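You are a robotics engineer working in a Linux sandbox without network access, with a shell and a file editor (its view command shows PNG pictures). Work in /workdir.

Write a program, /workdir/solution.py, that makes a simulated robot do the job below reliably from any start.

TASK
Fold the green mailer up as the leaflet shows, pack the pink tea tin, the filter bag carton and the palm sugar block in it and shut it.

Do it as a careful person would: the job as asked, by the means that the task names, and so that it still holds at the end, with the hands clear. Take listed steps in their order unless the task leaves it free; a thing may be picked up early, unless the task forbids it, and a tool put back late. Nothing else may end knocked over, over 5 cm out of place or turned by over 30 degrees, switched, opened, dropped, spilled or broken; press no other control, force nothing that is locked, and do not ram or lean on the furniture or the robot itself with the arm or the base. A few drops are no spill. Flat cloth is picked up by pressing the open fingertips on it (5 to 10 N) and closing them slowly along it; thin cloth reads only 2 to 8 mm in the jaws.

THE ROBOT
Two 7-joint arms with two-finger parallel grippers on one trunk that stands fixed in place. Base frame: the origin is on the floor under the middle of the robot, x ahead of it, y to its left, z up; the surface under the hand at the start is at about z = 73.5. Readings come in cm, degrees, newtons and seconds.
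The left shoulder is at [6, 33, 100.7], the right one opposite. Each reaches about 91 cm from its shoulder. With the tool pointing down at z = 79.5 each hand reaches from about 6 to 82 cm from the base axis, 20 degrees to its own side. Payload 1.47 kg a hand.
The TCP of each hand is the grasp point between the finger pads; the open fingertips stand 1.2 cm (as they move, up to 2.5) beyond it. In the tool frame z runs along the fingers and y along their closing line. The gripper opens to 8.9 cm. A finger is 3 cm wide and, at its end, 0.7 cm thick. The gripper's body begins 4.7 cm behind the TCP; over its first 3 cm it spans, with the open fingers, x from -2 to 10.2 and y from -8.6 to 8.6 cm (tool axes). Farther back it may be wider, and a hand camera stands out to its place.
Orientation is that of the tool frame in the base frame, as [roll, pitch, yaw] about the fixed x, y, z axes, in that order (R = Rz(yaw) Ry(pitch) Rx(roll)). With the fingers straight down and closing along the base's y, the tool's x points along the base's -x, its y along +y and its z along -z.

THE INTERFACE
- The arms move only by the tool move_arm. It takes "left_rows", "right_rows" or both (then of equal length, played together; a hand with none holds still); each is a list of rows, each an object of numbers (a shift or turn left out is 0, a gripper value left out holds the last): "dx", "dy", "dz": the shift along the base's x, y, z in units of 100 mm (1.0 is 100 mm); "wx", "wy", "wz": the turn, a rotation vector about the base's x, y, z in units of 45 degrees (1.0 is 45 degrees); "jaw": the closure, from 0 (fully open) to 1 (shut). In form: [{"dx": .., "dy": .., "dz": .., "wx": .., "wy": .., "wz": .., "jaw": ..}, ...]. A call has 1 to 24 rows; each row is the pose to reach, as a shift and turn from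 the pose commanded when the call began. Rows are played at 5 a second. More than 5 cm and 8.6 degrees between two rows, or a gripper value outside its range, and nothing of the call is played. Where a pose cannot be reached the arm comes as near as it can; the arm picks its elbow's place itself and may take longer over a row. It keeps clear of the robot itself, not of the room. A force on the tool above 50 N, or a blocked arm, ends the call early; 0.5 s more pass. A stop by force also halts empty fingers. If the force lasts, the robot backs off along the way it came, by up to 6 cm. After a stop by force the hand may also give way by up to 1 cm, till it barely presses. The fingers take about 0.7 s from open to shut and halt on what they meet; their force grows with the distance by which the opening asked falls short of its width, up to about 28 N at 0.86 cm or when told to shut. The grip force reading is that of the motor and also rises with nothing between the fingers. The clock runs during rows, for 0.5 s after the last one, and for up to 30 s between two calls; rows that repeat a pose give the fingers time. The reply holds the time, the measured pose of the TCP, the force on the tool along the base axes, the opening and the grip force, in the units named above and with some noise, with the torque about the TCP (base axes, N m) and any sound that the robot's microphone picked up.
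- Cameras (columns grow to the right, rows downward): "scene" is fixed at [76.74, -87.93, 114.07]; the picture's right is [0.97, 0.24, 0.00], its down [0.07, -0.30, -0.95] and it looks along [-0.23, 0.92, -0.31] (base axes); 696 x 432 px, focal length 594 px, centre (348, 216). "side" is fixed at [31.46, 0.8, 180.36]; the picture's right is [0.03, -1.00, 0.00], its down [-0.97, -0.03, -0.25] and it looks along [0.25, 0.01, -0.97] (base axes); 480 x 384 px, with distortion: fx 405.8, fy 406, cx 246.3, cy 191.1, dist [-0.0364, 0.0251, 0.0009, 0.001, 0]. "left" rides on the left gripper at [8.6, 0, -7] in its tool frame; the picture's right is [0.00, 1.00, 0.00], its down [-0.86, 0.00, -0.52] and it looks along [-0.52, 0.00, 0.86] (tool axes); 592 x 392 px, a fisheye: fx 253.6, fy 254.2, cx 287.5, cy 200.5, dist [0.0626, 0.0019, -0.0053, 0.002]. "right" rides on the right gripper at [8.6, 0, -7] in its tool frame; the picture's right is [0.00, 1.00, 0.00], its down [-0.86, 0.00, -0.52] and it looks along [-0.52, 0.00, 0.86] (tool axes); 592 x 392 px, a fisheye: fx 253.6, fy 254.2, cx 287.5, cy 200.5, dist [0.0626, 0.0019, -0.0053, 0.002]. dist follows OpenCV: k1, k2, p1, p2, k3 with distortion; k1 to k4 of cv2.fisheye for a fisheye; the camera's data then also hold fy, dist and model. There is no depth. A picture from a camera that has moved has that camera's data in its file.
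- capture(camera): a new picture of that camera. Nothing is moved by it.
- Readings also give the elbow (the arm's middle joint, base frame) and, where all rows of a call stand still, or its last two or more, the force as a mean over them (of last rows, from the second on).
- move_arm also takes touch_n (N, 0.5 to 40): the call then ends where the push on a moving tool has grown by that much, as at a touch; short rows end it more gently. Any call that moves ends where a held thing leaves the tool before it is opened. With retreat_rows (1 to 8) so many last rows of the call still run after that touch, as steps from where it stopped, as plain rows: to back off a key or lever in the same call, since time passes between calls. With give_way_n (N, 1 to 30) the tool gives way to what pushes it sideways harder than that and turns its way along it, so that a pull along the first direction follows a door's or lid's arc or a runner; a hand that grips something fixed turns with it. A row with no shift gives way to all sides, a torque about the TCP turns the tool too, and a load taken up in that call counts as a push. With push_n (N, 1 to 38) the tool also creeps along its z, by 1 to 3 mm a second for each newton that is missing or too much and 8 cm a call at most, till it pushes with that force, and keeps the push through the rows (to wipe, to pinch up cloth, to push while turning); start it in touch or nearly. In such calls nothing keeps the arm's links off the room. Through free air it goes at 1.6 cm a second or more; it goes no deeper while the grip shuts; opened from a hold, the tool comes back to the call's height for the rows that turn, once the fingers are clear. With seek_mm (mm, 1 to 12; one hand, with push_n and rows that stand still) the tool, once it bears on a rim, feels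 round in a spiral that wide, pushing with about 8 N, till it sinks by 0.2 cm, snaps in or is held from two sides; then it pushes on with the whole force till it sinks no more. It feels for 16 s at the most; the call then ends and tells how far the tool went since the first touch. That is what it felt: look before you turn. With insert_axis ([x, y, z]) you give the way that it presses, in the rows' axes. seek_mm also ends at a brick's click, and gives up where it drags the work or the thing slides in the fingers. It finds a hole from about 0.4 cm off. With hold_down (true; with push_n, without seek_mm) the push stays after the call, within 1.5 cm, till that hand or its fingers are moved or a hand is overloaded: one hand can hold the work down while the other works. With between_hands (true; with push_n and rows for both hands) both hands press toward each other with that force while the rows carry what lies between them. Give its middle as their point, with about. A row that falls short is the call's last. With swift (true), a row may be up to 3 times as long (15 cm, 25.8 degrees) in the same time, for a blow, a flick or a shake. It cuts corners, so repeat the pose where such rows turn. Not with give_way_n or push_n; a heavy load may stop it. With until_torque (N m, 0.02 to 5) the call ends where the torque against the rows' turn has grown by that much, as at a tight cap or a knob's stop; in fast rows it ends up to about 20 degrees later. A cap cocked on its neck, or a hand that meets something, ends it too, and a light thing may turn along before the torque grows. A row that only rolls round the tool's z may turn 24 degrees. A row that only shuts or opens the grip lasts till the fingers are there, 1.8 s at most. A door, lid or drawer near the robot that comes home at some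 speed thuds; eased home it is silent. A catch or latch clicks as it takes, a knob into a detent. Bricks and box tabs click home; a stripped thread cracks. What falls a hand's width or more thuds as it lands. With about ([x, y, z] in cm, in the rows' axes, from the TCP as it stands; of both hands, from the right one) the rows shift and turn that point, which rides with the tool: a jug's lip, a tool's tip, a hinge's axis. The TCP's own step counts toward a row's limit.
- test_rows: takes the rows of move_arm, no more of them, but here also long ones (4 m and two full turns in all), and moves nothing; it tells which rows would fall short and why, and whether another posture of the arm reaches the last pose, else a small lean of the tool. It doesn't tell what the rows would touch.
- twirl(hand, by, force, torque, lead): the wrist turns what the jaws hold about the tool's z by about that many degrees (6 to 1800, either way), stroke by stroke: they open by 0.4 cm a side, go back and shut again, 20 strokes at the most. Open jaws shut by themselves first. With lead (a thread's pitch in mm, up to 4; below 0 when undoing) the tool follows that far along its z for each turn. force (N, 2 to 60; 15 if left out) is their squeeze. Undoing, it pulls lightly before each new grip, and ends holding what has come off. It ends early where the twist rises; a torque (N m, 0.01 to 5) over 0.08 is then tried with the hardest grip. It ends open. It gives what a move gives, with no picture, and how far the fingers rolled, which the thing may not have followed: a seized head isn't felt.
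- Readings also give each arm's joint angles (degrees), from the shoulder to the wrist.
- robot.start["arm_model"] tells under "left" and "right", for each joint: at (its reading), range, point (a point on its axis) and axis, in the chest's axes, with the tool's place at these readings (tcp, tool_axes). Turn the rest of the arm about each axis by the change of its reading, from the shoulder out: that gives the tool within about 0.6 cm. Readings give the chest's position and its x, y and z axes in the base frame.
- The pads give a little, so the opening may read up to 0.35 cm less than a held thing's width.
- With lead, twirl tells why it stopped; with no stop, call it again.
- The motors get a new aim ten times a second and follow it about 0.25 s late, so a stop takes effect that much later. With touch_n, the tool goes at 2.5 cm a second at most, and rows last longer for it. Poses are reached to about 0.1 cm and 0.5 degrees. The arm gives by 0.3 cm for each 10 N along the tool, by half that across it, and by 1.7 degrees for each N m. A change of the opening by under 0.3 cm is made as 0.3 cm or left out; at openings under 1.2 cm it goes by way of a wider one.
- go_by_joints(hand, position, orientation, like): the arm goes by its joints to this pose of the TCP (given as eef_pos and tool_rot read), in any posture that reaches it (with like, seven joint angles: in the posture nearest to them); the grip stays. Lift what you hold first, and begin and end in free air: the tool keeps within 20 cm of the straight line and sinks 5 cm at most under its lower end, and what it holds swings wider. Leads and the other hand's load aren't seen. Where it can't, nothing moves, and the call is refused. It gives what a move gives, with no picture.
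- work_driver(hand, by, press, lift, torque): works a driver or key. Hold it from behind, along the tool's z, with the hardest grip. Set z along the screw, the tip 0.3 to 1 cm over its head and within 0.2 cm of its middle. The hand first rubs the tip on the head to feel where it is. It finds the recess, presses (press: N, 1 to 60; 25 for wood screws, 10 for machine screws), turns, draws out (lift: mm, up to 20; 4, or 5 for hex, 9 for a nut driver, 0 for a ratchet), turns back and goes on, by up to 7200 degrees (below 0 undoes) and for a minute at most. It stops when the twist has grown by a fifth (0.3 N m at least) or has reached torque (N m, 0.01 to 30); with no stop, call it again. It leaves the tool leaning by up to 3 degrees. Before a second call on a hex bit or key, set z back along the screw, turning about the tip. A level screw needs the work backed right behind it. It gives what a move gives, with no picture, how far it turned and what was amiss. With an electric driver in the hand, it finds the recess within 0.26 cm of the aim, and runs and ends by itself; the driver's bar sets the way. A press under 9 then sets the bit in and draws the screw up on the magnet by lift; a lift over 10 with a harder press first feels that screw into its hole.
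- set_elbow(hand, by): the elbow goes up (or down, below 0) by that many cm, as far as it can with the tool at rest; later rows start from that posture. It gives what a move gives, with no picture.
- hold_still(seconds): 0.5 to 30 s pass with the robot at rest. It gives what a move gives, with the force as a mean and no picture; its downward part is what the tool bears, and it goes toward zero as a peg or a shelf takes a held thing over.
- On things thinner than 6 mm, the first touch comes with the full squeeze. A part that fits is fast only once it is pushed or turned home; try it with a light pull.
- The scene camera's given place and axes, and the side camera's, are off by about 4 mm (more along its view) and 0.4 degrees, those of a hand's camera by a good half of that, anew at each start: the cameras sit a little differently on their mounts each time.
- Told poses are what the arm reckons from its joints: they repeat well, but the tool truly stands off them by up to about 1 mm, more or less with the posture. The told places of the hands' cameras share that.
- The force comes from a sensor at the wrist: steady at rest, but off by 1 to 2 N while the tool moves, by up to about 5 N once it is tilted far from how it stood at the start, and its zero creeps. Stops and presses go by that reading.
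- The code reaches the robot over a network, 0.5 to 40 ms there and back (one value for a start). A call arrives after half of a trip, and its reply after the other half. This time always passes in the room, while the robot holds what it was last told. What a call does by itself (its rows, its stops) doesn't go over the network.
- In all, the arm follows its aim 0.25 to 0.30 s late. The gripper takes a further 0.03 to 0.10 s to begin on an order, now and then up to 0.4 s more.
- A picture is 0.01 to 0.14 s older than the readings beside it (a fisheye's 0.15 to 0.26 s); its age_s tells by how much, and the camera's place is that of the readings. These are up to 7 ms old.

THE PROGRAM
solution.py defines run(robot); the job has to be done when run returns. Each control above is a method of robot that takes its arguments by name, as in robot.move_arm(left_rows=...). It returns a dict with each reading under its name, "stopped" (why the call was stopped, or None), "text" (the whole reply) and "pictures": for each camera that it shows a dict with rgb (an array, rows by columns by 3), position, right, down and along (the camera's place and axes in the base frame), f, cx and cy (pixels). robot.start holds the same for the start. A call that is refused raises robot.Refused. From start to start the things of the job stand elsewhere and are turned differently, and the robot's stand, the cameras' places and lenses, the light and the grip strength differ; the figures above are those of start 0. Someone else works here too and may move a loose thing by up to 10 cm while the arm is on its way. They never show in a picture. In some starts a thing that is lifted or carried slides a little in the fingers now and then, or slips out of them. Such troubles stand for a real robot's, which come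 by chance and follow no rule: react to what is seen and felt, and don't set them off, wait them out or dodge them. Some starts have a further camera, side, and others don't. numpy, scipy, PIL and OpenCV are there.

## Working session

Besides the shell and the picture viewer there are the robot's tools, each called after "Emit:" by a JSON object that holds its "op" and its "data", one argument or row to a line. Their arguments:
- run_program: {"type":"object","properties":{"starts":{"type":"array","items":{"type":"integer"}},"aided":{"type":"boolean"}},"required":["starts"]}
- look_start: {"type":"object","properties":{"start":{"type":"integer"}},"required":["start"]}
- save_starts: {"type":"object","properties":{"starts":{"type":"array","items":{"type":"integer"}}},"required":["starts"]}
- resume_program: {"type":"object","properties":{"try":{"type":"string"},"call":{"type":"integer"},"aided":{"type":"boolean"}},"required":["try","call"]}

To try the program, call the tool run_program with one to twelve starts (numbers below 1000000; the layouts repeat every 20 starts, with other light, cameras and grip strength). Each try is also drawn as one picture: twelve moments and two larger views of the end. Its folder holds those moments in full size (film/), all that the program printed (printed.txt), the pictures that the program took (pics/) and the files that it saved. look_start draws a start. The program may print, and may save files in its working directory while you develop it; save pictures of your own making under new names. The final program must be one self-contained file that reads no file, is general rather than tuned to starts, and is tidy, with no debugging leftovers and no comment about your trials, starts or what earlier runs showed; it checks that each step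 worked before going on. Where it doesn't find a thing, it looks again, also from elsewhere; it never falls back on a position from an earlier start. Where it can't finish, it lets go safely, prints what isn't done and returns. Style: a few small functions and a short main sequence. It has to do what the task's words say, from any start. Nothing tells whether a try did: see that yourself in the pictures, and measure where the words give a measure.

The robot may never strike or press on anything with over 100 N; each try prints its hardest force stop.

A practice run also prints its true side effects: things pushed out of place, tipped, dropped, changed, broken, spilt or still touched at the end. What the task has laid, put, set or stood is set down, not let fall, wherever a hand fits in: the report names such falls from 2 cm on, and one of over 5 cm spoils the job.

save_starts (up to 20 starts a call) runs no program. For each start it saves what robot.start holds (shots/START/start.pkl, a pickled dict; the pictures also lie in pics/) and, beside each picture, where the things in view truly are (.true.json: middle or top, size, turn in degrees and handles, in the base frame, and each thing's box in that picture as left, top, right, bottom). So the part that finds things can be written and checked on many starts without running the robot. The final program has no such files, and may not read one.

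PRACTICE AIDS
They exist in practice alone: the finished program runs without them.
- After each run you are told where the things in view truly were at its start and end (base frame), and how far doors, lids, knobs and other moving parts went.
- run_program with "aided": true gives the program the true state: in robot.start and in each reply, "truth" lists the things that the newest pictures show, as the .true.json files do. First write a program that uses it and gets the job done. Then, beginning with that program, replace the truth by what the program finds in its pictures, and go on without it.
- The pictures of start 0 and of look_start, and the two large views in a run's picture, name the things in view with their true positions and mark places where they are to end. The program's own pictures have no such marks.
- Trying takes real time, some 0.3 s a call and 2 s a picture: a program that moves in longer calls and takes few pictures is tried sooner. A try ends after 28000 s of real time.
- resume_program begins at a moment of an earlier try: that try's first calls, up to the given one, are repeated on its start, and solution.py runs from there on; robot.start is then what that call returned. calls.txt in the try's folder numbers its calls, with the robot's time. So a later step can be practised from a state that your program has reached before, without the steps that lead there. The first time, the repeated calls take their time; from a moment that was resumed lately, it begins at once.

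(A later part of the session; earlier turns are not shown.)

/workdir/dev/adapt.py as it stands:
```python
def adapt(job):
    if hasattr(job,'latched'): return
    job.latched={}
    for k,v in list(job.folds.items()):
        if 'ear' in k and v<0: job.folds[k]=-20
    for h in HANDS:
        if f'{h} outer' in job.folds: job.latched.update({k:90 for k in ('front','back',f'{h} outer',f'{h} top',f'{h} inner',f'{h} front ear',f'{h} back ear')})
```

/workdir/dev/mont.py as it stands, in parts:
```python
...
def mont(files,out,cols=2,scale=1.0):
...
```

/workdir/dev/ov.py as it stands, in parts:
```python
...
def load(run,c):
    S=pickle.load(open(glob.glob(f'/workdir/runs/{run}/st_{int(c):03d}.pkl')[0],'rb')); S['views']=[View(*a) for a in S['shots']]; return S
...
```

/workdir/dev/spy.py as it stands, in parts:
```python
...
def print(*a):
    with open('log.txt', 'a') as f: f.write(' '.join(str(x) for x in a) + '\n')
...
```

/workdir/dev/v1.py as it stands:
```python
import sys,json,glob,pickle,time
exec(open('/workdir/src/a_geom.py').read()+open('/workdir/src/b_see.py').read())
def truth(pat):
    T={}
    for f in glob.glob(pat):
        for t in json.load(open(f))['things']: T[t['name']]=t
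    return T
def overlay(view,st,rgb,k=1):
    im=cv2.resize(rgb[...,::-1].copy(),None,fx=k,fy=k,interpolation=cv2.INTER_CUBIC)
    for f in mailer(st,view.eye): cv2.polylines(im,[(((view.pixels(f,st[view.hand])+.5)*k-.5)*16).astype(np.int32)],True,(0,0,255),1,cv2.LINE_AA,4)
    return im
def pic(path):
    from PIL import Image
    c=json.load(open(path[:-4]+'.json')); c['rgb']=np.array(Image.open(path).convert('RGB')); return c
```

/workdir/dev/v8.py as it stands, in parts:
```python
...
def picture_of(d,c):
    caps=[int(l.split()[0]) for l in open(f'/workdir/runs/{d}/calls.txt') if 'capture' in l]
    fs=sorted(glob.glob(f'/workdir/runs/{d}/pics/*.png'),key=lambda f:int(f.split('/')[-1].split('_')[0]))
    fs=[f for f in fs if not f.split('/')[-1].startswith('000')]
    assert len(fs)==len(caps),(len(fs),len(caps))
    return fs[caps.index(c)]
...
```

```bash
cd /workdir; ls runs | tail -30; grep -n "" runs/067_start54/log.txt | grep -v "heard: click" | tail -60 | cut -c1-200
```

```text
061_start10
061_start3
062_start3
063_start3
064_start20
064_start26
064_start31
064_start32
064_start35
064_start39
065_start40
065_start41
065_start42
065_start44
065_start45
065_start46
065_start47
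065_start48
066_start64
066_start67
067_start41
067_start43
067_start49
067_start50
067_start53
067_start54
067_start55
067_start56
067_start57
067_start58
44:   f 86 l [-2.68,3.01,2.75] F[-9,13,27] M[-0.6,0.2,-0.3] o0.0
45:   f 86 r [-17.59,0.28,0.82] F[-1,-4,22] M[-0.5,0.1,-0.3] o8.95
46:   f 87 r [-17.58,0.29,0.82] F[-2,-4,22] M[-0.5,0.1,-0.3] o8.95
47:   f 88 r [-17.58,0.27,0.82] F[-2,-4,22] M[-0.5,0.2,-0.3] o8.95
48:#92 143s check_fold [59.2,9.6,-0.1] q0.91 err[0.06,-0.02 -0.1] back=88/87.5
49:step raise_back  True #92
50:#96 150s overview [59.2,9.6,-0.1] q0.98 err[0.11,0.03 -0.1] front=93/85.7
51:#100 156s confirm [59.3,9.7,-0.3] q0.81 err[0.19,0.09 -0.3] front=93/85.7
52:#109 173s stand_by [47.7,15.2,-90.2] q0.92 err[-0.15,-0.05 -0.2] front=94/87.1 RFE=-7/-16.6
53:#112 176s confirm [47.8,15.0,-90.3] q0.85 err[-0.00,-0.02 -0.3]
54:#115 178s steady [47.5,15.0,-90.8] q0.83 err[0.03,-0.10 -0.8]
55:#127 210s close_side [47.4,15.0,-90.1] q0.84 err[0.02,-0.29 -0.1]
57:step close_side left True #139
58:#144 254s stand_by [48.1,15.0,-92.0] q0.85 err[0.01,0.43 -1.0]
59:#147 257s confirm [48.0,15.0,-91.3] q0.77 err[0.03,0.28 -0.3]
60:#150 259s steady [47.7,15.0,-91.2] q0.79 err[-0.07,-0.07 -0.2]
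61:#160 282s close_side [47.8,14.9,-90.8] q0.82 err[-0.03,0.00 0.2] RBE=85/92.4
63:step close_side right True #172
64:#177 327s stand_by [48.0,14.9,-90.9] q0.95 err[0.03,0.23 0.1]
65:#180 good palm s 1.71 0.0,-0.1,-0.2,0.0 ([70.5, -30.8, 75.3], 0)
66:#183 good palm s 1.73 -0.1,0.0,0.0,0.0 ([70.5, -30.8, 75.3], 0)
67:#185 good palm s 1.69 0.0,0.0,-0.1,0.0 ([67.9, -29.2, 75.3], 0)
68:   TROUBLE 187 the palm sugar block is not gripped well < pick:934 pack:1008
69:pack: the palm sugar block is not gripped well
70:#190 344s stop L[-17.07,-2.01,24.05] F[-1.2,0.3,0.8] R[43.79,20.76,2.74] F[0.5,0.2,-0.6]
71:#196 354s overview [48.0,14.9,-91.3] q0.93 err[0.00,0.21 -0.3]
72:#200 361s stand_by [48.1,14.9,-90.9] q0.92 err[-0.03,0.30 0.1]
73:#203 good palm s 1.73 0.0,-0.1,0.1,0.0 ([67.9, -29.2, 75.3], 0)
74:#206 good palm s 1.75 0.0,0.0,0.3,0.0 ([67.9, -29.2, 75.3], 0)
75:#208 good palm s 1.81 0.0,0.0,-0.1,0.0 ([67.9, -29.2, 75.3], 0)
76:   TROUBLE 210 the palm sugar block is not gripped well < pick:934 pack:1008
77:pack: the palm sugar block is not gripped well
78:#213 378s stop L[-17.01,-1.92,24.05] F[-1.0,0.4,0.6] R[43.90,20.55,2.72] F[0.1,0.5,0.0]
79:#219 386s overview [48.3,14.9,-91.0] q0.94 err[-0.03,0.47 -0.0]
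80:#223 394s stand_by [48.1,14.9,-90.8] q0.92 err[-0.05,0.28 0.2]
81:#226 good palm s 1.73 -0.0,-0.1,0.2,0.0 ([67.9, -29.2, 75.3], 0)
82:#229 good palm s 1.77 -0.0,0.0,0.3,0.0 ([67.9, -29.2, 75.3], 0)
83:#231 good palm s 1.79 0.0,0.0,0.0,0.0 ([67.9, -29.2, 75.3], 0)
84:   TROUBLE 233 the palm sugar block is not gripped well < pick:934 pack:1008
85:pack: the palm sugar block is not gripped well
86:#236 411s stop L[-17.00,-1.98,24.03] F[-1.1,0.4,0.7] R[43.92,20.51,2.71] F[-0.1,0.5,-0.1]
87:#242 420s overview [47.5,15.0,-91.3] q0.92 err[-0.13,-0.26 -0.3]
88:#246 428s stand_by [48.1,14.9,-90.9] q0.92 err[-0.01,0.29 0.1]
89:#249 good palm s 1.72 -0.0,-0.1,0.1,0.0 ([67.9, -29.2, 75.3], 0)
90:#252 good palm s 1.74 -0.0,-0.0,0.3,0.0 ([67.9, -29.2, 75.3], 0)
91:#254 good palm s 1.81 -0.0,0.1,-0.0,0.0 ([67.9, -29.2, 75.3], 0)
92:   TROUBLE 256 the palm sugar block is not gripped well < pick:934 pack:1008
93:pack: the palm sugar block is not gripped well
94:#259 445s stop L[-17.03,-1.95,24.06] F[-1.3,0.2,0.5] R[43.72,20.53,2.70] F[0.7,-0.1,-0.5]
95:#265 453s overview [48.0,14.9,-91.5] q0.94 err[-0.03,0.17 -0.5]
96:#269 461s stand_by [48.1,14.9,-90.9] q0.91 err[-0.01,0.33 0.1]
97:#272 good palm s 1.74 -0.0,-0.2,0.1,0.0 ([67.9, -29.2, 75.3], 0)
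98:#275 good palm s 1.77 -0.1,0.0,0.3,0.0 ([67.9, -29.2, 75.3], 0)
99:#277 good palm s 1.81 -0.0,0.1,0.1,0.0 ([67.9, -29.2, 75.3], 0)
100:   TROUBLE 279 the palm sugar block is not gripped well < pick:934 pack:1008
101:pack: the palm sugar block is not gripped well
102:#282 478s stop L[-16.98,-1.94,24.02] F[-1.5,0.3,0.6] R[43.80,20.61,2.21] F[0.3,1.2,1.3]
103:   END front=90.1 back=89.3 lid=-1.1 tuck=0.8 LFE=89.5 LBE=89.5 LW=1.3 LO=89.6 LT=90.9 LI=88.4
104:step pack palm sugar block False #286
105:Not done: pack the palm sugar block, pack the pink tea tin, pack the filter bag carton, crease the tuck, fold the right wing, fold the left wing, shut the lid
```

```bash
cd /workdir && ls runs/067_start54 | head -30; ls runs/067_start54/pics | sed -n '1,400p' | grep -E "^(18[3-9]|19[0-1]|20[6-9]|21[0-3])" | grep png; cat dev/mont.py; cat dev/v8.py; cat dev/layouts.json | head -c 1500
```

```text
calls.txt
film
film.png
log.txt
pics
printed.txt
solution.py
st_005.pkl
st_010.pkl
st_018.pkl
st_032.pkl
st_037.pkl
st_041.pkl
st_053.pkl
st_061.pkl
st_065.pkl
st_068.pkl
st_071.pkl
st_084.pkl
st_092.pkl
st_096.pkl
st_100.pkl
st_109.pkl
st_112.pkl
st_115.pkl
st_127.pkl
st_139.pkl
st_144.pkl
st_147.pkl
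st_150.pkl
212_left.png
213_right.png
import sys
from PIL import Image, ImageDraw
def mont(files,out,cols=2,scale=1.0):
    ims=[Image.open(f).convert('RGB') for f in files]
    w=int(max(i.size[0] for i in ims)*scale);h=int(max(i.size[1] for i in ims)*scale)
    rows=(len(ims)+cols-1)//cols
    M=Image.new('RGB',(w*cols,h*rows))
    for i,im in enumerate(ims):
        im=im.resize((int(im.size[0]*scale),int(im.size[1]*scale)),Image.LANCZOS)
        ImageDraw.Draw(im).text((3,3),files[i].split('/')[-1],fill=(255,255,0))
        M.paste(im,((i%cols)*w,(i//cols)*h))
    M.save(out)
if __name__=='__main__':
    mont(sys.argv[4:],sys.argv[1],int(sys.argv[2]),float(sys.argv[3]))
"""python3 dev/v8.py RUN:CALL .. : picture taken at that call, with white map"""
import sys,re
exec(open('/workdir/dev/v1.py').read())
def picture_of(d,c):
    caps=[int(l.split()[0]) for l in open(f'/workdir/runs/{d}/calls.txt') if 'capture' in l]
    fs=sorted(glob.glob(f'/workdir/runs/{d}/pics/*.png'),key=lambda f:int(f.split('/')[-1].split('_')[0]))
    fs=[f for f in fs if not f.split('/')[-1].startswith('000')]
    assert len(fs)==len(caps),(len(fs),len(caps))
    return fs[caps.index(c)]
if __name__=='__main__':
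  rows=[]
  for a in sys.argv[1:]:
    d,c=a.split(':'); p=pic(picture_of(d,int(c))); S=pickle.load(open(sorted(glob.glob(f'/workdir/runs/{d}/st_*.pkl'))[-1],'rb')); V=View('right',p,S['greys']['right'],[])
    g=np.dstack([np.uint8(np.nan_to_num((V.white+2)/3).clip(0,1)*255)]*3)
    rows.append(np.vstack([p['rgb'][20:330,130:450],g[20:330,130:450]]))
  cv2.imwrite('/tmp/m.png',np.hstack(rows)[...,::-1])
{"0": {"near": 32.0, "far": 79.5, "board": -17.27412127776545, "frame": [50.1, 0.3, 23.0, 73.5], "bd": [[78.72053175784444, -30.242453931143164], [51.786302400829186, -32.125878722234546], [77.81369759917081, -17.27412127776545], [50.87946824215555, -19.157546068856835]]}, "1": {"near": 27.5, "far": 74.5, "board": -9.596014335651876, "frame": [43.9, 12.2, -126.0, 73.5], "bd": [[61.981898939665555, -35.203985664348124], [39.337793605139105, -20.498731718942388], [69.06220639486091, -24.30126828105761], [46.41810106033445, -9.596014335651876]]}, "2": {"near": 32.0, "far": 83.0, "board": -9.139828217402867, "frame": [48.7, 16.5, -83.0, 73.5], "bd": [[66.08430717090975, -32.66017178259713], [41.81686792083224, -20.82415081929204], [71.78313207916776, -20.975849180707957], [47.51569282909024, -9.139828217402867]]}, "3": {"near": 26.5, "far": 71.5, "board": -19.435232769190513, "frame": [40.2, 10.9, -47.0, 73.5], "bd": [[50.946433380409054, -19.435232769190513], [77.35641860022182, -25.048848421270016], [48.243581399778186, -32.15115157872999], [74.65356661959093, -37.76476723080949]]}, "4": {"near": 28.0, "far": 76.5, "board": -4.502372614815526, "frame": [42.5, 24.2, -121.0, 73.5], "bd": [[30.078317565234116, -5.915443433375012], [57.04131500360761, -4.502372614815526], [30.75868499639239, -18.89762738518447], [57.72168243476588, -17.48455656662499]]}, "5": {"near": 32.0, "far":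 87.5, "board": -11.683822272164203, "frame": [47.3, 8.8, -111.0, 73.5], "bd": [[76.47024465474621, -14
```

```bash
cd /workdir && export OMP_NUM_THREADS=1 && python3 - <<'E'
import sys
sys.argv=['x']
src=open('dev/v8.py').read().replace("if __name__=='__main__':","if 0:")
exec(src)
from dev.mont import mont
fs=[picture_of('067_start54',c) for c in (180,183,185,190)]
print(fs)
mont(fs,'/tmp/m.png',2,1.0)
E
grep -n "good\|TROUBLE" runs/067_start43/log.txt | cut -c1-160
```

```text
['/workdir/runs/067_start54/pics/216_right.png', '/workdir/runs/067_start54/pics/219_right.png', '/workdir/runs/067_start54/pics/221_right.png', '/workdir/runs/067_start54/pics/227_right.png']
61:#175 good palm s 1.71 0.1,0.0,0.8,0.0 ([71.6, -30.4, 75.3], 0)
62:#178 good palm s 1.76 0.1,0.0,0.3,0.0 ([71.6, -30.4, 75.3], 0)
63:#180 good palm s 1.69 0.0,-0.0,0.4,0.0 ([69.4, -28.3, 75.3], 0)
64:   TROUBLE 182 the palm sugar block is not gripped well < pick:934 pack:1008
69:#198 good palm s 1.74 0.0,0.0,0.0,0.0 ([69.4, -28.3, 75.3], 0)
70:#201 good palm s 1.71 -0.0,0.0,0.4,0.0 ([69.4, -28.3, 75.3], 0)
71:#203 good palm s 1.81 0.0,0.0,0.3,0.0 ([69.4, -28.3, 75.3], 0)
75:#226 good palm s 1.75 -0.0,0.0,-0.1,0.0 ([48.4, 20.2, 74.7], 0)
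76:  goods pa[-5.5,0.1 1 z0.3]
79:#234 good pink t 1.74 -0.0,-0.0,0.4,0.0 ([54.0, -26.7, 75.4], 0)
80:#237 good pink t 1.73 0.1,-0.1,0.8,0.0 ([54.0, -26.7, 75.4], 0)
81:#239 good pink t 1.74 -0.0,-0.1,0.4,0.0 ([54.0, -26.7, 75.4], 0)
85:#262 good pink t 1.76 -0.0,0.1,-0.2,0.0 ([51.2, 13.2, 74.8], 0)
86:  goods pa[-5.5,0.1 1 z0.3] pi[1.4,3.2 0 z0.3]
89:#270 good filter 1.79 0.0,0.1,0.4,0.0 ([62.2, -28.3, 75.3], 0)
90:#273 good filter 1.79 -0.1,0.0,0.3,0.0 ([62.2, -28.3, 75.3], 0)
91:#275 good filter 1.50 -0.0,0.1,0.4,0.0 ([62.2, -28.3, 75.3], 0)
95:#294 good filter 1.78 0.1,-0.1,-0.3,2.0 ([45.8, 13.4, 74.7], 0)
96:  goods pa[-5.8,0.2 -2 z0.3] pi[1.4,3.2 0 z0.3] fi[1.4,-2.3 1 z0.3]
```

View /tmp/m.png

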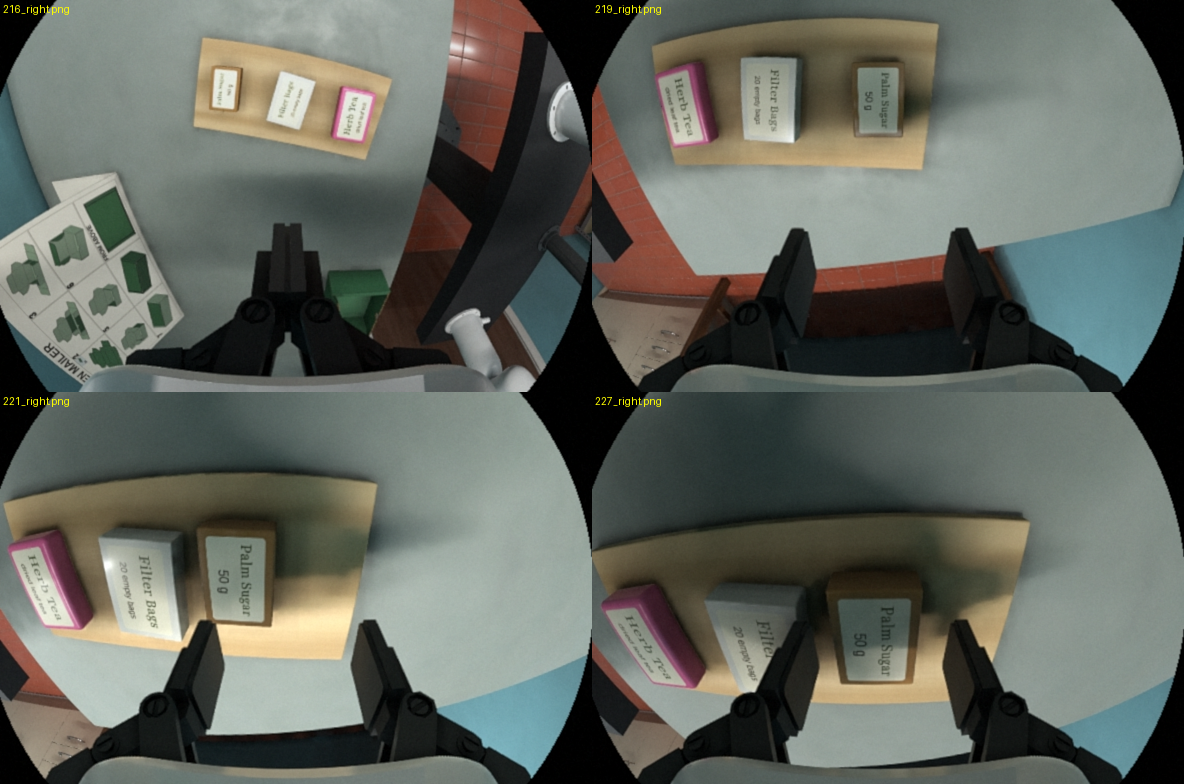

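```bash
cd /workdir && grep -v "^   f " runs/067_start49/log.txt | sed -n '/step raise_back/,$p' | cut -c1-190; python3 -c "
import json;L=json.load(open('dev/layouts.json'));print([(k,round(v['board']),v['near'],v['far']) for k,v in L.items()])"
```

```text
step raise_back  True #120
#124 198s overview [64.3,11.7,-0.2] q0.95 err[0.20,-0.06 -0.2]
#128 202s confirm [64.4,12.2,0.3] q0.70 err[0.30,0.35 0.3]
#137 220s stand_by [50.5,21.9,-90.1] q0.92 err[-0.16,-0.04 -0.1]
#140 222s confirm [50.4,21.7,-90.2] q0.85 err[0.01,-0.06 -0.2]
#143 225s steady [50.3,21.7,-90.5] q0.84 err[0.13,-0.13 -0.5] RBE=-21/-15.8
#155 256s close_side [50.4,21.5,-90.0] q0.84 err[0.18,-0.01 0.0]
   ! 165 move_arm heard: click, click
step close_side left True #167
#172 304s stand_by [50.7,21.6,-91.7] q0.87 err[0.11,0.54 -1.7] LT=90/80.5 LI=90/98.7
#175 306s confirm [50.8,21.6,-91.8] q0.75 err[0.13,0.61 -1.8] LT=90/80.5 LI=90/98.7
#178 308s steady [50.7,21.4,-91.8] q0.73 err[0.11,-0.07 0.2] LT=90/80.5 LI=90/98.7
#188 330s close_side [50.7,21.4,-91.5] q0.85 err[0.07,-0.05 0.5] LT=90/80.6 LI=90/98.7 RBE=85/92.7
   ! 199 move_arm heard: click, click
step close_side right True #201
#206 372s overview [51.1,21.4,-91.3] q0.94 err[0.06,0.39 0.7] LT=90/80.6 LI=90/98.7
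#210 379s confirm [51.6,21.3,-91.8] q0.71 err[0.16,0.92 0.2] LT=90/80.6 LI=90/98.7
#218 398s stand_by [50.7,16.6,-90.0] q0.85 err[0.09,0.30 -0.0] LT=90/80.6
#221 good palm s 1.67 -0.0,-0.3,0.7,0.0 ([65.4, -29.3, 75.3], 0)
#224 good palm s 1.75 0.0,-0.1,0.4,0.0 ([65.4, -29.3, 75.3], 0)
#226 good palm s 1.72 0.1,-0.0,0.2,0.0 ([65.4, -29.3, 75.3], 0)
#234 424s confirm [50.5,16.8,-89.4] q0.86 err[-0.12,0.13 0.6] LT=90/80.6
#237 428s confirm [50.3,16.6,-89.9] q0.75 err[0.07,-0.05 0.1] LT=90/80.6 LI=90/98.7
#249 446s look_in_box [50.7,16.8,-89.8] q0.83 err[0.00,0.29 0.2] LT=90/80.6 LI=90/98.7
#249 good palm s 1.74 0.0,-0.1,-0.2,0.0 ([50.7, 21.9, 74.7], 0)
  goods pa[-5.1,0.3 0 z0.3]
step pack palm sugar block True #249
#254 450s stand_by [50.7,16.8,-90.0] q0.83 err[-0.04,0.29 -0.0] LT=90/80.6 LI=90/98.7
#257 good pink t 1.75 0.0,-0.0,0.3,0.0 ([66.2, -11.4, 75.4], 0)
#260 good pink t 1.79 0.0,0.1,-0.7,0.0 ([66.2, -11.4, 75.4], 0)
#262 good pink t 1.79 -0.0,0.1,0.2,0.0 ([66.2, -11.4, 75.4], 0)
   ! 267 move_arm stopped in row 4 (right hand): the held thing left the tool; the commanded pose is now the measured one
   TROUBLE 268 the pink tea tin has slipped from the fingers < put:973 pack:1008
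pack: the pink tea tin has slipped from the fingers
#271 477s stop L[-16.93,-2.08,23.99] F[-0.1,0.4,-0.4] R[20.05,-3.00,9.48] F[-0.8,0.4,-0.1]
#277 487s overview [50.6,16.8,-89.4] q0.92 err[-0.01,0.24 0.6] LT=90/80.6 LI=90/98.7
#281 495s stand_by [50.7,16.9,-90.1] q0.84 err[-0.07,0.32 -0.1] LT=90/80.6 LI=90/98.7
#285 497s look_in_box [50.6,16.8,-89.8] q0.87 err[-0.02,0.23 0.2] LT=90/80.6 LI=90/98.7
#285 good pink t 0.51,-0.48 none ([64.1, -11.3, 75.4], 0)
#288 499s look_in_box [50.5,17.0,-89.4] q0.82 err[-0.24,0.09 0.6] LT=90/80.6 LI=90/98.7
#288 good pink t 0.51,-0.49 none ([64.1, -11.3, 75.4], 0)
#292 501s look_in_box [50.7,16.6,-89.8] q0.90 err[0.22,0.34 0.2] LT=90/80.6 LI=90/98.7
#292 good pink t 0.51,-0.49 none ([64.1, -11.3, 75.4], 0)
#297 510s overview [50.7,16.8,-89.5] q0.93 err[-0.02,0.26 0.5] LT=90/80.6 LI=90/98.7
#301 516s confirm [51.3,16.8,-90.5] q0.76 err[0.03,0.87 -0.5] LT=90/80.6 LI=90/98.7
#309 535s stand_by [50.5,28.6,-89.9] q0.93 err[0.01,0.13 0.1] LT=90/80.6
#312 good pink t 1.73 -0.0,0.0,-0.6,0.0 ([64.1, -11.3, 75.4], 0)
#315 good pink t 1.79 -0.1,0.1,-1.4,0.0 ([64.1, -11.3, 75.4], 0)
#317 good pink t 1.78 -0.1,0.1,-0.3,0.0 ([64.1, -11.3, 75.4], 0)
#330 570s overview [50.7,28.7,-90.2] q0.94 err[-0.11,0.34 -0.2] LT=90/80.6 LI=90/98.7
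#334 577s confirm [51.3,28.8,-90.9] q0.74 err[-0.26,0.92 -0.9] LT=90/80.6 LI=90/98.7
#342 598s stand_by [50.8,16.2,-89.8] q0.87 err[-0.01,0.43 0.2] LT=90/80.6
#345 good pink t 1.76 0.0,-0.0,-0.7,0.0 ([66.2, -11.4, 75.4], 0)
#348 good pink t 1.80 -0.0,0.0,-1.5,0.0 ([66.2, -11.4, 75.4], 0)
#350 good pink t 1.81 0.0,0.1,-0.4,0.0 ([66.2, -11.4, 75.4], 0)
#357 623s confirm [50.6,16.4,-89.3] q0.86 err[-0.16,0.20 0.7] LT=90/80.6
#360 626s confirm [50.5,16.2,-89.8] q0.80 err[0.00,-0.05 0.2] LT=90/80.6 LI=90/98.7
#372 642s look_in_box [50.8,16.1,-89.6] q0.84 err[0.11,0.32 0.4] LT=90/80.6 LI=90/98.7
#372 good pink t 1.77 -0.0,-0.2,-0.1,0.0 ([53.6, 14.8, 74.8], 0)
  goods pa[-5.2,0.2 0 z0.3] pi[1.4,3.1 0 z0.3]
step pack pink tea tin True #372
#377 646s stand_by [50.8,16.2,-89.6] q0.94 err[0.04,0.30 0.4] LT=90/80.6 LI=90/98.7
#380 good filter 1.72 0.0,-0.0,0.5,0.0 ([65.8, -20.4, 75.3], 0)
#383 good filter 1.80 -0.0,0.2,0.2,0.0 ([65.8, -20.4, 75.3], 0)
#385 good filter 1.63 0.1,0.1,0.3,0.0 ([65.8, -20.4, 75.3], 0)
#392 671s confirm [50.6,16.3,-89.2] q0.87 err[-0.07,0.12 0.8] LT=90/80.6
#395 674s confirm [50.5,16.2,-89.5] q0.84 err[0.01,-0.05 0.5] LT=90/80.6 LI=90/98.7
#403 684s look_in_box [50.6,16.2,-89.5] q0.86 err[0.04,0.13 0.5] LT=90/80.6 LI=90/98.7
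#403 good filter 1.75 -0.2,-0.1,0.1,2.0 ([48.3, 14.8, 74.7], 0)
  goods pa[-5.3,0.3 -1 z0.3] pi[1.4,3.1 0 z0.3] fi[1.4,-2.2 -1 z0.3]
step pack filter bag carton True #403
#408 692s stand_by [50.8,16.2,-90.4] q0.88 err[-0.03,0.29 -0.4] LT=90/80.6 LI=90/98.7
#411 695s confirm [50.7,16.2,-90.6] q0.81 err[0.04,0.19 -0.6] LT=90/80.6 LI=90/98.7
#414 697s steady [50.5,16.1,-90.8] q0.73 err[0.00,-0.05 0.2] LT=90/80.6 LI=90/98.7
step crease_tuck  True #420
#425 725s stand_by [50.8,16.1,-91.3] q0.86 err[-0.00,0.21 -0.3] LT=90/80.6 LI=90/98.7
#428 727s confirm [50.7,16.1,-91.2] q0.85 err[0.01,0.14 -0.2] LT=90/80.6 LI=90/98.7
#431 730s steady [50.6,16.0,-91.3] q0.90 err[0.03,-0.02 0.7] LT=90/80.6 LI=90/98.7
step fold_wing right True #436
#441 754s stand_by [50.6,16.0,-91.9] q0.88 err[-0.04,0.00 0.1] LT=90/80.6
#444 757s confirm [50.5,15.9,-91.7] q0.90 err[0.11,-0.06 0.3] LT=90/80.6
#447 759s steady [50.3,16.0,-91.5] q0.89 err[0.04,-0.21 -0.5] LI=90/98.6
   wings tuck=59.9 lid=-2.7 LW=89.7 RW=87.3
step fold_wing left True #454
#459 783s stand_by [50.4,16.0,-91.3] q0.85 err[-0.03,-0.08 0.7] LT=90/80.6 LI=90/98.6
#462 785s confirm [50.5,15.8,-91.9] q0.83 err[0.21,-0.04 0.1]
#465 788s confirm [50.8,16.0,-88.8] q0.84 err[0.11,0.25 2.2]
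#478 821s stand_by [50.5,16.2,-91.6] q0.79 err[0.04,-0.29 0.4] lid=55/52.8 tuck=88/52.1 LT=90/80.7 LI=90/98.5
   TROUBLE 478 the lid is not shut < shut:1085
shut: the lid is not shut
#481 821s stop L[-13.65,-3.42,27.97] F[-0.1,0.4,-0.2] R[14.25,-2.07,28.08] F[-1.0,0.1,0.3]
#486 827s overview [50.5,16.2,-91.1] q0.83 err[-0.01,-0.26 0.9] tuck=88/52.1 LT=90/80.7 LI=90/98.5
#490 830s stand_by [50.6,16.3,-91.5] q0.83 err[-0.05,-0.24 0.5] tuck=88/52.1 LT=90/80.7 LI=90/98.5
#493 833s confirm [50.6,16.2,-91.7] q0.78 err[0.00,-0.22 0.3] tuck=88/52.1
#496 836s confirm [50.5,16.2,-92.3] q0.83 err[-0.00,-0.27 -0.3] tuck=88/52.1
#509 867s stand_by [50.8,16.3,-91.5] q0.84 err[-0.02,-0.20 -0.5] lid=93/91.3 LT=90/80.7 LI=90/98.5
   END lid=91.3 LFE=89.5 LW=89.5 LO=89.6 LT=80.7 LI=98.5 RFE=89.5 RW=89.0 RO=89.6 RT=91.0 RI=88.3
step shut  True #511
The mailer is folded, packed and shut.
[('0', -17, 32.0, 79.5), ('1', -10, 27.5, 74.5), ('2', -9, 32.0, 83.0), ('3', -19, 26.5, 71.5), ('4', -5, 28.0, 76.5), ('5', -12, 32.0, 87.5), ('6', 0, 42.0, 97.5), ('7', -10, 27.5, 82.5), ('8', -18, 32.0, 83.5), ('9', -6, 42.0, 94.0), ('10', 3, 24.5, 74.0), ('11', -4, 42.0, 97.5), ('12', -8, 22.5, 80.0), ('13', -13, 27.5, 82.0), ('14', -20, 37.0, 92.5), ('15', -3, 30.5, 79.0), ('16', -6, 32.5, 87.5), ('17', -16, 32.5, 83.5), ('18', -5, 32.0, 87.0), ('19', 4, 27.5, 84.5)]
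```

```bash
cd /workdir && for d in runs/067_*; do echo $d $(grep END $d/log.txt | cut -c7-220); done; for d in runs/067_start{41,53,58}; do echo $d; grep "^   f " $d/log.txt | awk '$2<60' | cut -c1-100; done
```

```text
runs/067_start41 lid=91.2 LFE=89.5 LW=89.0 LO=89.6 LT=93.2 LI=86.2 RFE=89.5 RW=89.0 RO=89.6 RT=90.8 RI=88.6
runs/067_start43 lid=91.1 LFE=89.5 LW=89.7 LO=89.6 LT=92.2 LI=87.2 RFE=89.5 RBE=89.5 RW=89.8 RO=89.6 RT=91.9 RI=87.4
runs/067_start49 lid=91.3 LFE=89.5 LW=89.5 LO=89.6 LT=80.7 LI=98.5 RFE=89.5 RW=89.0 RO=89.6 RT=91.0 RI=88.3
runs/067_start50 lid=90.6 LFE=89.5 LW=89.2 LO=89.6 LT=85.3 RFE=89.5 RBE=89.5 RW=89.0 RO=89.6 RT=88.7 RI=90.6
runs/067_start53 lid=91.1 LFE=89.5 LW=89.1 LO=89.6 LT=92.1 LI=87.2 RFE=89.5 RBE=89.5 RW=90.5 RO=89.6 RT=92.8 RI=86.5
runs/067_start54 front=90.1 back=89.3 lid=-1.1 tuck=0.8 LFE=89.5 LBE=89.5 LW=1.3 LO=89.6 LT=90.9 LI=88.4
runs/067_start55 lid=91.3 LFE=89.5 LW=89.0 LO=89.6 LT=90.9 LI=88.4 RFE=89.5 RBE=89.5 RW=89.0 RO=89.6 RT=93.4 RI=86.0
runs/067_start56 lid=90.9 LFE=89.5 LW=90.1 LO=89.6 LT=93.1 LI=86.2 RFE=89.5 RBE=89.5 RW=89.1 RO=89.6 RT=91.4 RI=88.0
runs/067_start57 lid=91.0 LFE=89.5 LW=90.1 LO=89.6 LT=92.4 LI=87.0 RFE=89.5 RW=90.0 RO=89.6 RT=91.2 RI=88.2
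runs/067_start58 lid=90.6 LFE=89.5 LBE=89.5 LW=89.0 LO=89.6 LT=87.7 LI=91.6 RBE=89.5 RW=91.0 RO=89.6 RT=87.3 RI=92.1
runs/067_start41
   f 54 l [-2.49,2.60,0.87] F[-7,1,23] M[0.3,0.3,0.0] o8.92
   f 56 l [-2.42,2.56,0.86] F[-8,1,26] M[0.3,0.4,0.0] o8.92
   f 57 l [-2.41,2.55,0.86] F[-8,1,26] M[0.3,0.4,0.0] o8.92
   f 58 l [-2.41,2.55,0.86] F[-8,1,26] M[0.3,0.4,0.0] o8.92
   f 59 l [-2.40,2.56,0.86] F[-7,1,26] M[0.3,0.4,0.0] o8.92
runs/067_start53
   f 52 l [-2.39,2.74,0.89] F[-7,2,23] M[0.1,0.4,0.0] o8.93
   f 54 l [-2.35,2.72,0.86] F[-7,2,25] M[0.2,0.6,0.1] o8.96
   f 55 l [-2.34,2.72,0.86] F[-7,2,25] M[0.2,0.6,0.0] o8.96
   f 56 l [-2.34,2.72,0.86] F[-7,2,25] M[0.2,0.6,0.0] o8.96
   f 57 l [-2.33,2.72,0.86] F[-5,2,25] M[0.2,0.6,-0.0] o8.96
   f 58 l [-2.33,2.72,0.86] F[-6,2,25] M[0.2,0.6,0.0] o8.96
   f 59 l [-2.28,2.78,0.85] F[-5,3,25] M[0.2,0.6,0.0] o8.96
runs/067_start58
   f 53 l [-2.43,2.71,0.85] F[-7,2,24] M[0.2,0.4,0.0] o8.97
   f 55 l [-2.39,2.78,0.84] F[-6,2,24] M[0.2,0.5,-0.0] o8.97
   f 56 l [-2.39,2.78,0.84] F[-6,2,24] M[0.2,0.5,-0.0] o8.97
   f 57 l [-2.39,2.78,0.84] F[-6,2,24] M[0.2,0.5,0.0] o8.97
   f 58 l [-2.37,2.78,0.85] F[-6,2,24] M[0.2,0.5,-0.0] o8.97
   f 59 l [-2.37,2.78,0.85] F[-5,2,23] M[0.2,0.6,-0.0] o8.97
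```

```bash
cd /workdir && for d in runs/06[457]_*; do echo "$d $(sed -n '/step fold_wing left/,$p' $d/log.txt | grep -E "confirm|stand_by" | head -3 | sed -E 's/.*(\[[-0-9.,]*\]) (q[0-9.]*) (err\[[^]]*\]).*/\2 \3/' | tr '\n' ' ') $(grep -o ' END lid=[0-9.]*' $d/log.txt)"; done; cat dev/ov.py dev/v5.py dev/v1.py | head -120
```

```text
runs/064_start20  
runs/064_start26   END lid=
runs/064_start31 q0.96 err[-0.02,0.09 -0.6] q0.95 err[-0.07,0.16 -0.8] q0.93 err[-0.18,0.25 0.1]   END lid=91.1
runs/064_start32  
runs/064_start35  
runs/064_start39  
runs/065_start40 q0.92 err[0.14,0.31 1.0] q0.81 err[0.13,0.22 0.0] q0.84 err[-0.00,0.11 -0.5]   END lid=91.3
runs/065_start41   END lid=
runs/065_start42 q0.89 err[0.40,0.16 0.4] q0.88 err[0.10,0.02 -0.3] q0.89 err[0.15,0.07 0.3]   END lid=91.5
runs/065_start44 q0.90 err[0.08,-0.03 0.1] q0.87 err[0.18,-0.03 -0.9] q0.89 err[0.16,0.02 0.1]   END lid=91.4
runs/065_start45 q0.90 err[-0.13,-0.04 0.2] q0.87 err[0.10,-0.00 -0.5] q0.84 err[-0.10,-0.12 0.5]   END lid=91.3
runs/065_start46 q0.89 err[-0.01,0.00 0.6] q0.83 err[-0.10,0.07 0.6] q0.88 err[0.10,0.06 1.4]   END lid=90.7
runs/065_start47 q0.93 err[0.16,0.12 0.1] q0.89 err[0.04,0.02 -0.6] q0.88 err[0.03,0.13 0.5]   END lid=78.2
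runs/065_start48 q0.89 err[0.02,0.02 0.1] q0.87 err[-0.08,-0.01 -0.4] q0.86 err[-0.02,-0.04 0.4]   END lid=91.0
runs/067_start41 q0.91 err[0.08,0.00 0.2] q0.87 err[-0.03,-0.05 -0.2] q0.85 err[0.02,-0.02 0.0]   END lid=91.2
runs/067_start43 q0.91 err[0.13,0.06 0.7] q0.85 err[0.07,-0.01 0.1] q0.90 err[-0.03,-0.00 0.6]   END lid=91.1
runs/067_start49 q0.85 err[-0.03,-0.08 0.7] q0.83 err[0.21,-0.04 0.1] q0.84 err[0.11,0.25 2.2]   END lid=91.3
runs/067_start50 q0.91 err[0.02,0.07 0.1] q0.85 err[0.09,0.15 -0.5] q0.82 err[-0.08,0.11 0.3]   END lid=90.6
runs/067_start53 q0.87 err[-0.16,0.23 0.4] q0.89 err[-0.18,0.20 -0.2] q0.88 err[0.02,0.21 1.0]   END lid=91.1
runs/067_start54  
runs/067_start55 q0.91 err[0.04,0.13 -0.0] q0.86 err[0.11,0.18 -0.6] q0.86 err[0.00,0.12 0.6]   END lid=91.3
runs/067_start56 q0.89 err[0.11,-0.05 0.5] q0.85 err[0.03,0.00 0.8] q0.84 err[0.12,-0.05 0.7]   END lid=90.9
runs/067_start57 q0.90 err[0.05,0.04 0.8] q0.87 err[-0.04,0.03 0.3] q0.89 err[-0.03,0.06 1.3]   END lid=91.0
runs/067_start58 q0.87 err[-0.08,0.04 0.7] q0.85 err[-0.03,0.01 0.2] q0.85 err[-0.03,0.04 0.9]   END lid=90.6
"""python3 dev/ov.py RUN CALL [RUN CALL ..] : overlay the saved state of a locate on its pictures -> /tmp/m.png"""
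exec(open('/workdir/dev/v1.py').read())
import os
def load(run,c):
    S=pickle.load(open(glob.glob(f'/workdir/runs/{run}/st_{int(c):03d}.pkl')[0],'rb')); S['views']=[View(*a) for a in S['shots']]; return S
def drawn(S,st):
    row=[]
    for v,a in zip(S['views'],S['shots']):
        im=overlay(v,st,a[1]['rgb']); im[np.isnan(v.card)]//=2; im[np.isnan(v.card),0]+=60
        dr=[v.pixels(f,st[v.hand]) for f in mailer(st,v.eye)]
        idx,n,w,off=outline_edges(v.card,dr,3)
        for p,o in zip(np.vstack(dr)[idx],off): cv2.circle(im,tuple(int(round(x)) for x in p),2,(0,255,255) if abs(o)<2.5 else (255,0,255),-1)
        row.append(im)
    return np.hstack(row+[np.zeros_like(row[0])]*(2-len(row)))
if __name__=='__main__':
    a=sys.argv[1:]; out=[]
    for d,c in zip(a[::2],a[1::2]): S=load(d,c); out.append(drawn(S,S['seen']))
    cv2.imwrite('/tmp/m.png',np.vstack(out))
"""offline test of Job.locate on saved states: python3 dev/v5.py 'glob' [big]"""
import sys,re,os
exec(open('/workdir/dev/v1.py').read()+open('/workdir/src/c_arms.py').read())
from multiprocessing import Pool
def cases(pat):
    out=[]
    for d in sorted(glob.glob('/workdir/runs/'+pat)):
        for l in open(d+'/log.txt'):
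            m=re.match(r'#(\d+) \d+s (\w+) \[.*q([\d.]+) err\[(.*?),(.*?) (.*?)\]',l)
            if m and int(m[1])<LAST.get(d.split('/')[-1],999): out.append((d,int(m[1]),m[2],*map(float,m.groups()[2:])))
    return out
LAST={'064_start20':150,'064_start35':155,'064_start32':180,'064_start39':357}
def prepare(d,c):
    S=pickle.load(open(f'{d}/st_{c:03d}.pkl','rb')); job=Job.__new__(Job); job.__dict__.update(S)
    V={a[0]:View(*a) for a in S['shots']}; job.view=lambda h:V[h]; m=S['truth']['green mailer']
    if 'adapt' in globals(): adapt(job)
    return job,list(V),np.r_[m['centre'][:2],m['yaw'],73.5]
def one(a):
    (d,c,who,*old),big=a; job,hands,T=prepare(d,c); rng=np.random.default_rng(c)
    held=who in ('steady','close_side')
    job.frame=T+rng.normal(0,1,4)*([0.3,0.3,1,0])
    if big and not held: job.frame=T+np.r_[turned([rng.uniform(3,10),0],rng.uniform(0,360)),rng.uniform(-20,20),0]
    t0=time.time(); ok=True
    try: job.locate(*hands,**({'held':True} if held and 'held' in Job.locate.__code__.co_varnames else {}))
    except Trouble: ok=False
    return (d[-11:],c,who,ok,job.share,*turned(job.frame[:2]-T[:2],-T[2]),wrap(job.frame[2]-T[2]),time.time()-t0,*old)
if os.path.exists('/workdir/dev/adapt.py'): exec(open('/workdir/dev/adapt.py').read())
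if __name__=='__main__':
    C=cases(sys.argv[1]); big=len(sys.argv)>2; cv2.setNumThreads(1)
    R=Pool(2).map(one,[(c,big) for c in C])
    for who in sorted({r[2] for r in R}):
        A=np.array([r[3:] for r in R if r[2]==who],float)
        print(f'{who:11} n{len(A):3} lost{(A[:,0]==0).sum():.0f} minq {A[:,1].min():.2f} rms',np.sqrt((A[:,2:5]**2).mean(0)).round(2),'max',np.abs(A[:,2:5]).max(0).round(2),'| was rms',np.sqrt((A[:,7:10]**2).mean(0)).round(2),f't{A[:,5].mean():.1f}')
    for r in sorted(R,key=lambda r:-(np.hypot(r[5],r[6])+abs(r[7])/5+9*(not r[3])))[:8]: print(*r[:4],*[f'{x:.2f}' for x in r[4:8]])
import sys,json,glob,pickle,time
exec(open('/workdir/src/a_geom.py').read()+open('/workdir/src/b_see.py').read())
def truth(pat):
    T={}
    for f in glob.glob(pat):
        for t in json.load(open(f))['things']: T[t['name']]=t
    return T
def overlay(view,st,rgb,k=1):
    im=cv2.resize(rgb[...,::-1].copy(),None,fx=k,fy=k,interpolation=cv2.INTER_CUBIC)
    for f in mailer(st,view.eye): cv2.polylines(im,[(((view.pixels(f,st[view.hand])+.5)*k-.5)*16).astype(np.int32)],True,(0,0,255),1,cv2.LINE_AA,4)
    return im
def pic(path):
    from PIL import Image
    c=json.load(open(path[:-4]+'.json')); c['rgb']=np.array(Image.open(path).convert('RGB')); return c
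```

```bash
cd /workdir && for d in runs/06[457]_*; do echo "$d $(grep '  goods' $d/log.txt | tail -1) $(grep -c TROUBLE $d/log.txt)"; done; for d in runs/06[57]_*; do grep -H TROUBLE $d/log.txt | cut -c6-150; done; cat runs/067_start49/printed.txt | head; cat dev/sub.py
```

```text
runs/064_start20  8
runs/064_start26  10
runs/064_start31  2
runs/064_start32  5
runs/064_start35  5
runs/064_start39  6
runs/065_start40  2
runs/065_start41  5
runs/065_start42  1
runs/065_start44  2
runs/065_start45  0
runs/065_start46  0
runs/065_start47  6
runs/065_start48  0
runs/067_start41   goods pa[-5.7,0.3 -2 z0.3] pi[1.3,3.1 0 z0.3] fi[1.5,-2.1 1 z0.3] 0
runs/067_start43   goods pa[-5.8,0.2 -2 z0.3] pi[1.4,3.2 0 z0.3] fi[1.4,-2.3 1 z0.3] 1
runs/067_start49   goods pa[-5.3,0.3 -1 z0.3] pi[1.4,3.1 0 z0.3] fi[1.4,-2.2 -1 z0.3] 2
runs/067_start50   goods pa[-5.8,0.4 -3 z0.3] pi[1.4,3.1 0 z0.3] fi[1.4,-2.2 0 z0.3] 0
runs/067_start53   goods pa[-5.8,0.2 -3 z0.3] pi[1.4,3.0 0 z0.3] fi[1.4,-2.4 1 z0.3] 0
runs/067_start54  5
runs/067_start55   goods pa[-5.7,0.3 -2 z0.3] pi[1.4,3.0 0 z0.3] fi[1.4,-2.2 1 z0.3] 0
runs/067_start56   goods pa[-5.7,0.3 -2 z0.3] pi[1.4,3.1 0 z0.3] fi[1.4,-2.4 1 z0.3] 0
runs/067_start57   goods pa[-5.8,0.4 -2 z0.3] pi[1.3,3.1 1 z0.3] fi[1.4,-2.4 1 z0.3] 0
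runs/067_start58   goods pa[-5.8,0.5 -3 z0.3] pi[1.4,3.0 0 z0.3] fi[1.4,-2.2 0 z0.3] 0
065_start40/log.txt:   TROUBLE 79 stopped in row 18 (left hand): the force on the tool passed its limit at 50 N (the readings are < raise_front:7
065_start40/log.txt:   TROUBLE 275 the pink tea tin has been moved < pick:918 pack:983
065_start41/log.txt:   TROUBLE 233 the pink tea tin has been moved < pick:918 pack:983
065_start41/log.txt:   TROUBLE 263 the pink tea tin has slipped from the fingers < check_grip:931 put:960 pack:985
065_start41/log.txt:   TROUBLE 294 the pink tea tin has been moved < pick:918 pack:983
065_start41/log.txt:   TROUBLE 325 the pink tea tin has been moved < pick:918 pack:983
065_start41/log.txt:   TROUBLE 356 the pink tea tin has been moved < pick:918 pack:983
065_start42/log.txt:   TROUBLE 265 the filter bag carton has been moved < pick:918 pack:983
065_start44/log.txt:   TROUBLE 242 the pink tea tin has been moved < pick:918 pack:983
065_start44/log.txt:   TROUBLE 299 the filter bag carton has been moved < pick:918 pack:983
065_start47/log.txt:   TROUBLE 206 the palm sugar block has been moved < pick:918 pack:983
065_start47/log.txt:   TROUBLE 393 the lid is not shut < shut:1061
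065_start47/log.txt:   TROUBLE 424 the lid is not shut < shut:1061
065_start47/log.txt:   TROUBLE 455 the lid is not shut < shut:1061
065_start47/log.txt:   TROUBLE 486 the lid is not shut < shut:1061
065_start47/log.txt:   TROUBLE 517 the lid is not shut < shut:1061
067_start43/log.txt:   TROUBLE 182 the palm sugar block is not gripped well < pick:934 pack:1008
067_start49/log.txt:   TROUBLE 268 the pink tea tin has slipped from the fingers < put:973 pack:1008
067_start49/log.txt:   TROUBLE 478 the lid is not shut < shut:1085
067_start54/log.txt:   TROUBLE 187 the palm sugar block is not gripped well < pick:934 pack:1008
067_start54/log.txt:   TROUBLE 210 the palm sugar block is not gripped well < pick:934 pack:1008
067_start54/log.txt:   TROUBLE 233 the palm sugar block is not gripped well < pick:934 pack:1008
067_start54/log.txt:   TROUBLE 256 the palm sugar block is not gripped well < pick:934 pack:1008
067_start54/log.txt:   TROUBLE 279 the palm sugar block is not gripped well < pick:934 pack:1008
def sub(f,a,b):
    f='/workdir/'+f; s=open(f).read(); assert s.count(a)==1,(f,a,s.count(a)); open(f,'w').write(s.replace(a,b))
def between(f,a,b,new):
    f='/workdir/'+f; s=open(f).read(); i=s.index(a); j=s.index(b,i+1) if b else len(s); open(f,'w').write(s[:i]+new+s[j:])
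A,B,C,D,E,F,G,H=['src/'+n+'.py' for n in 'a_geom b_see c_arms d_cage e_walls f_pack g_lid h_main'.split()]
```

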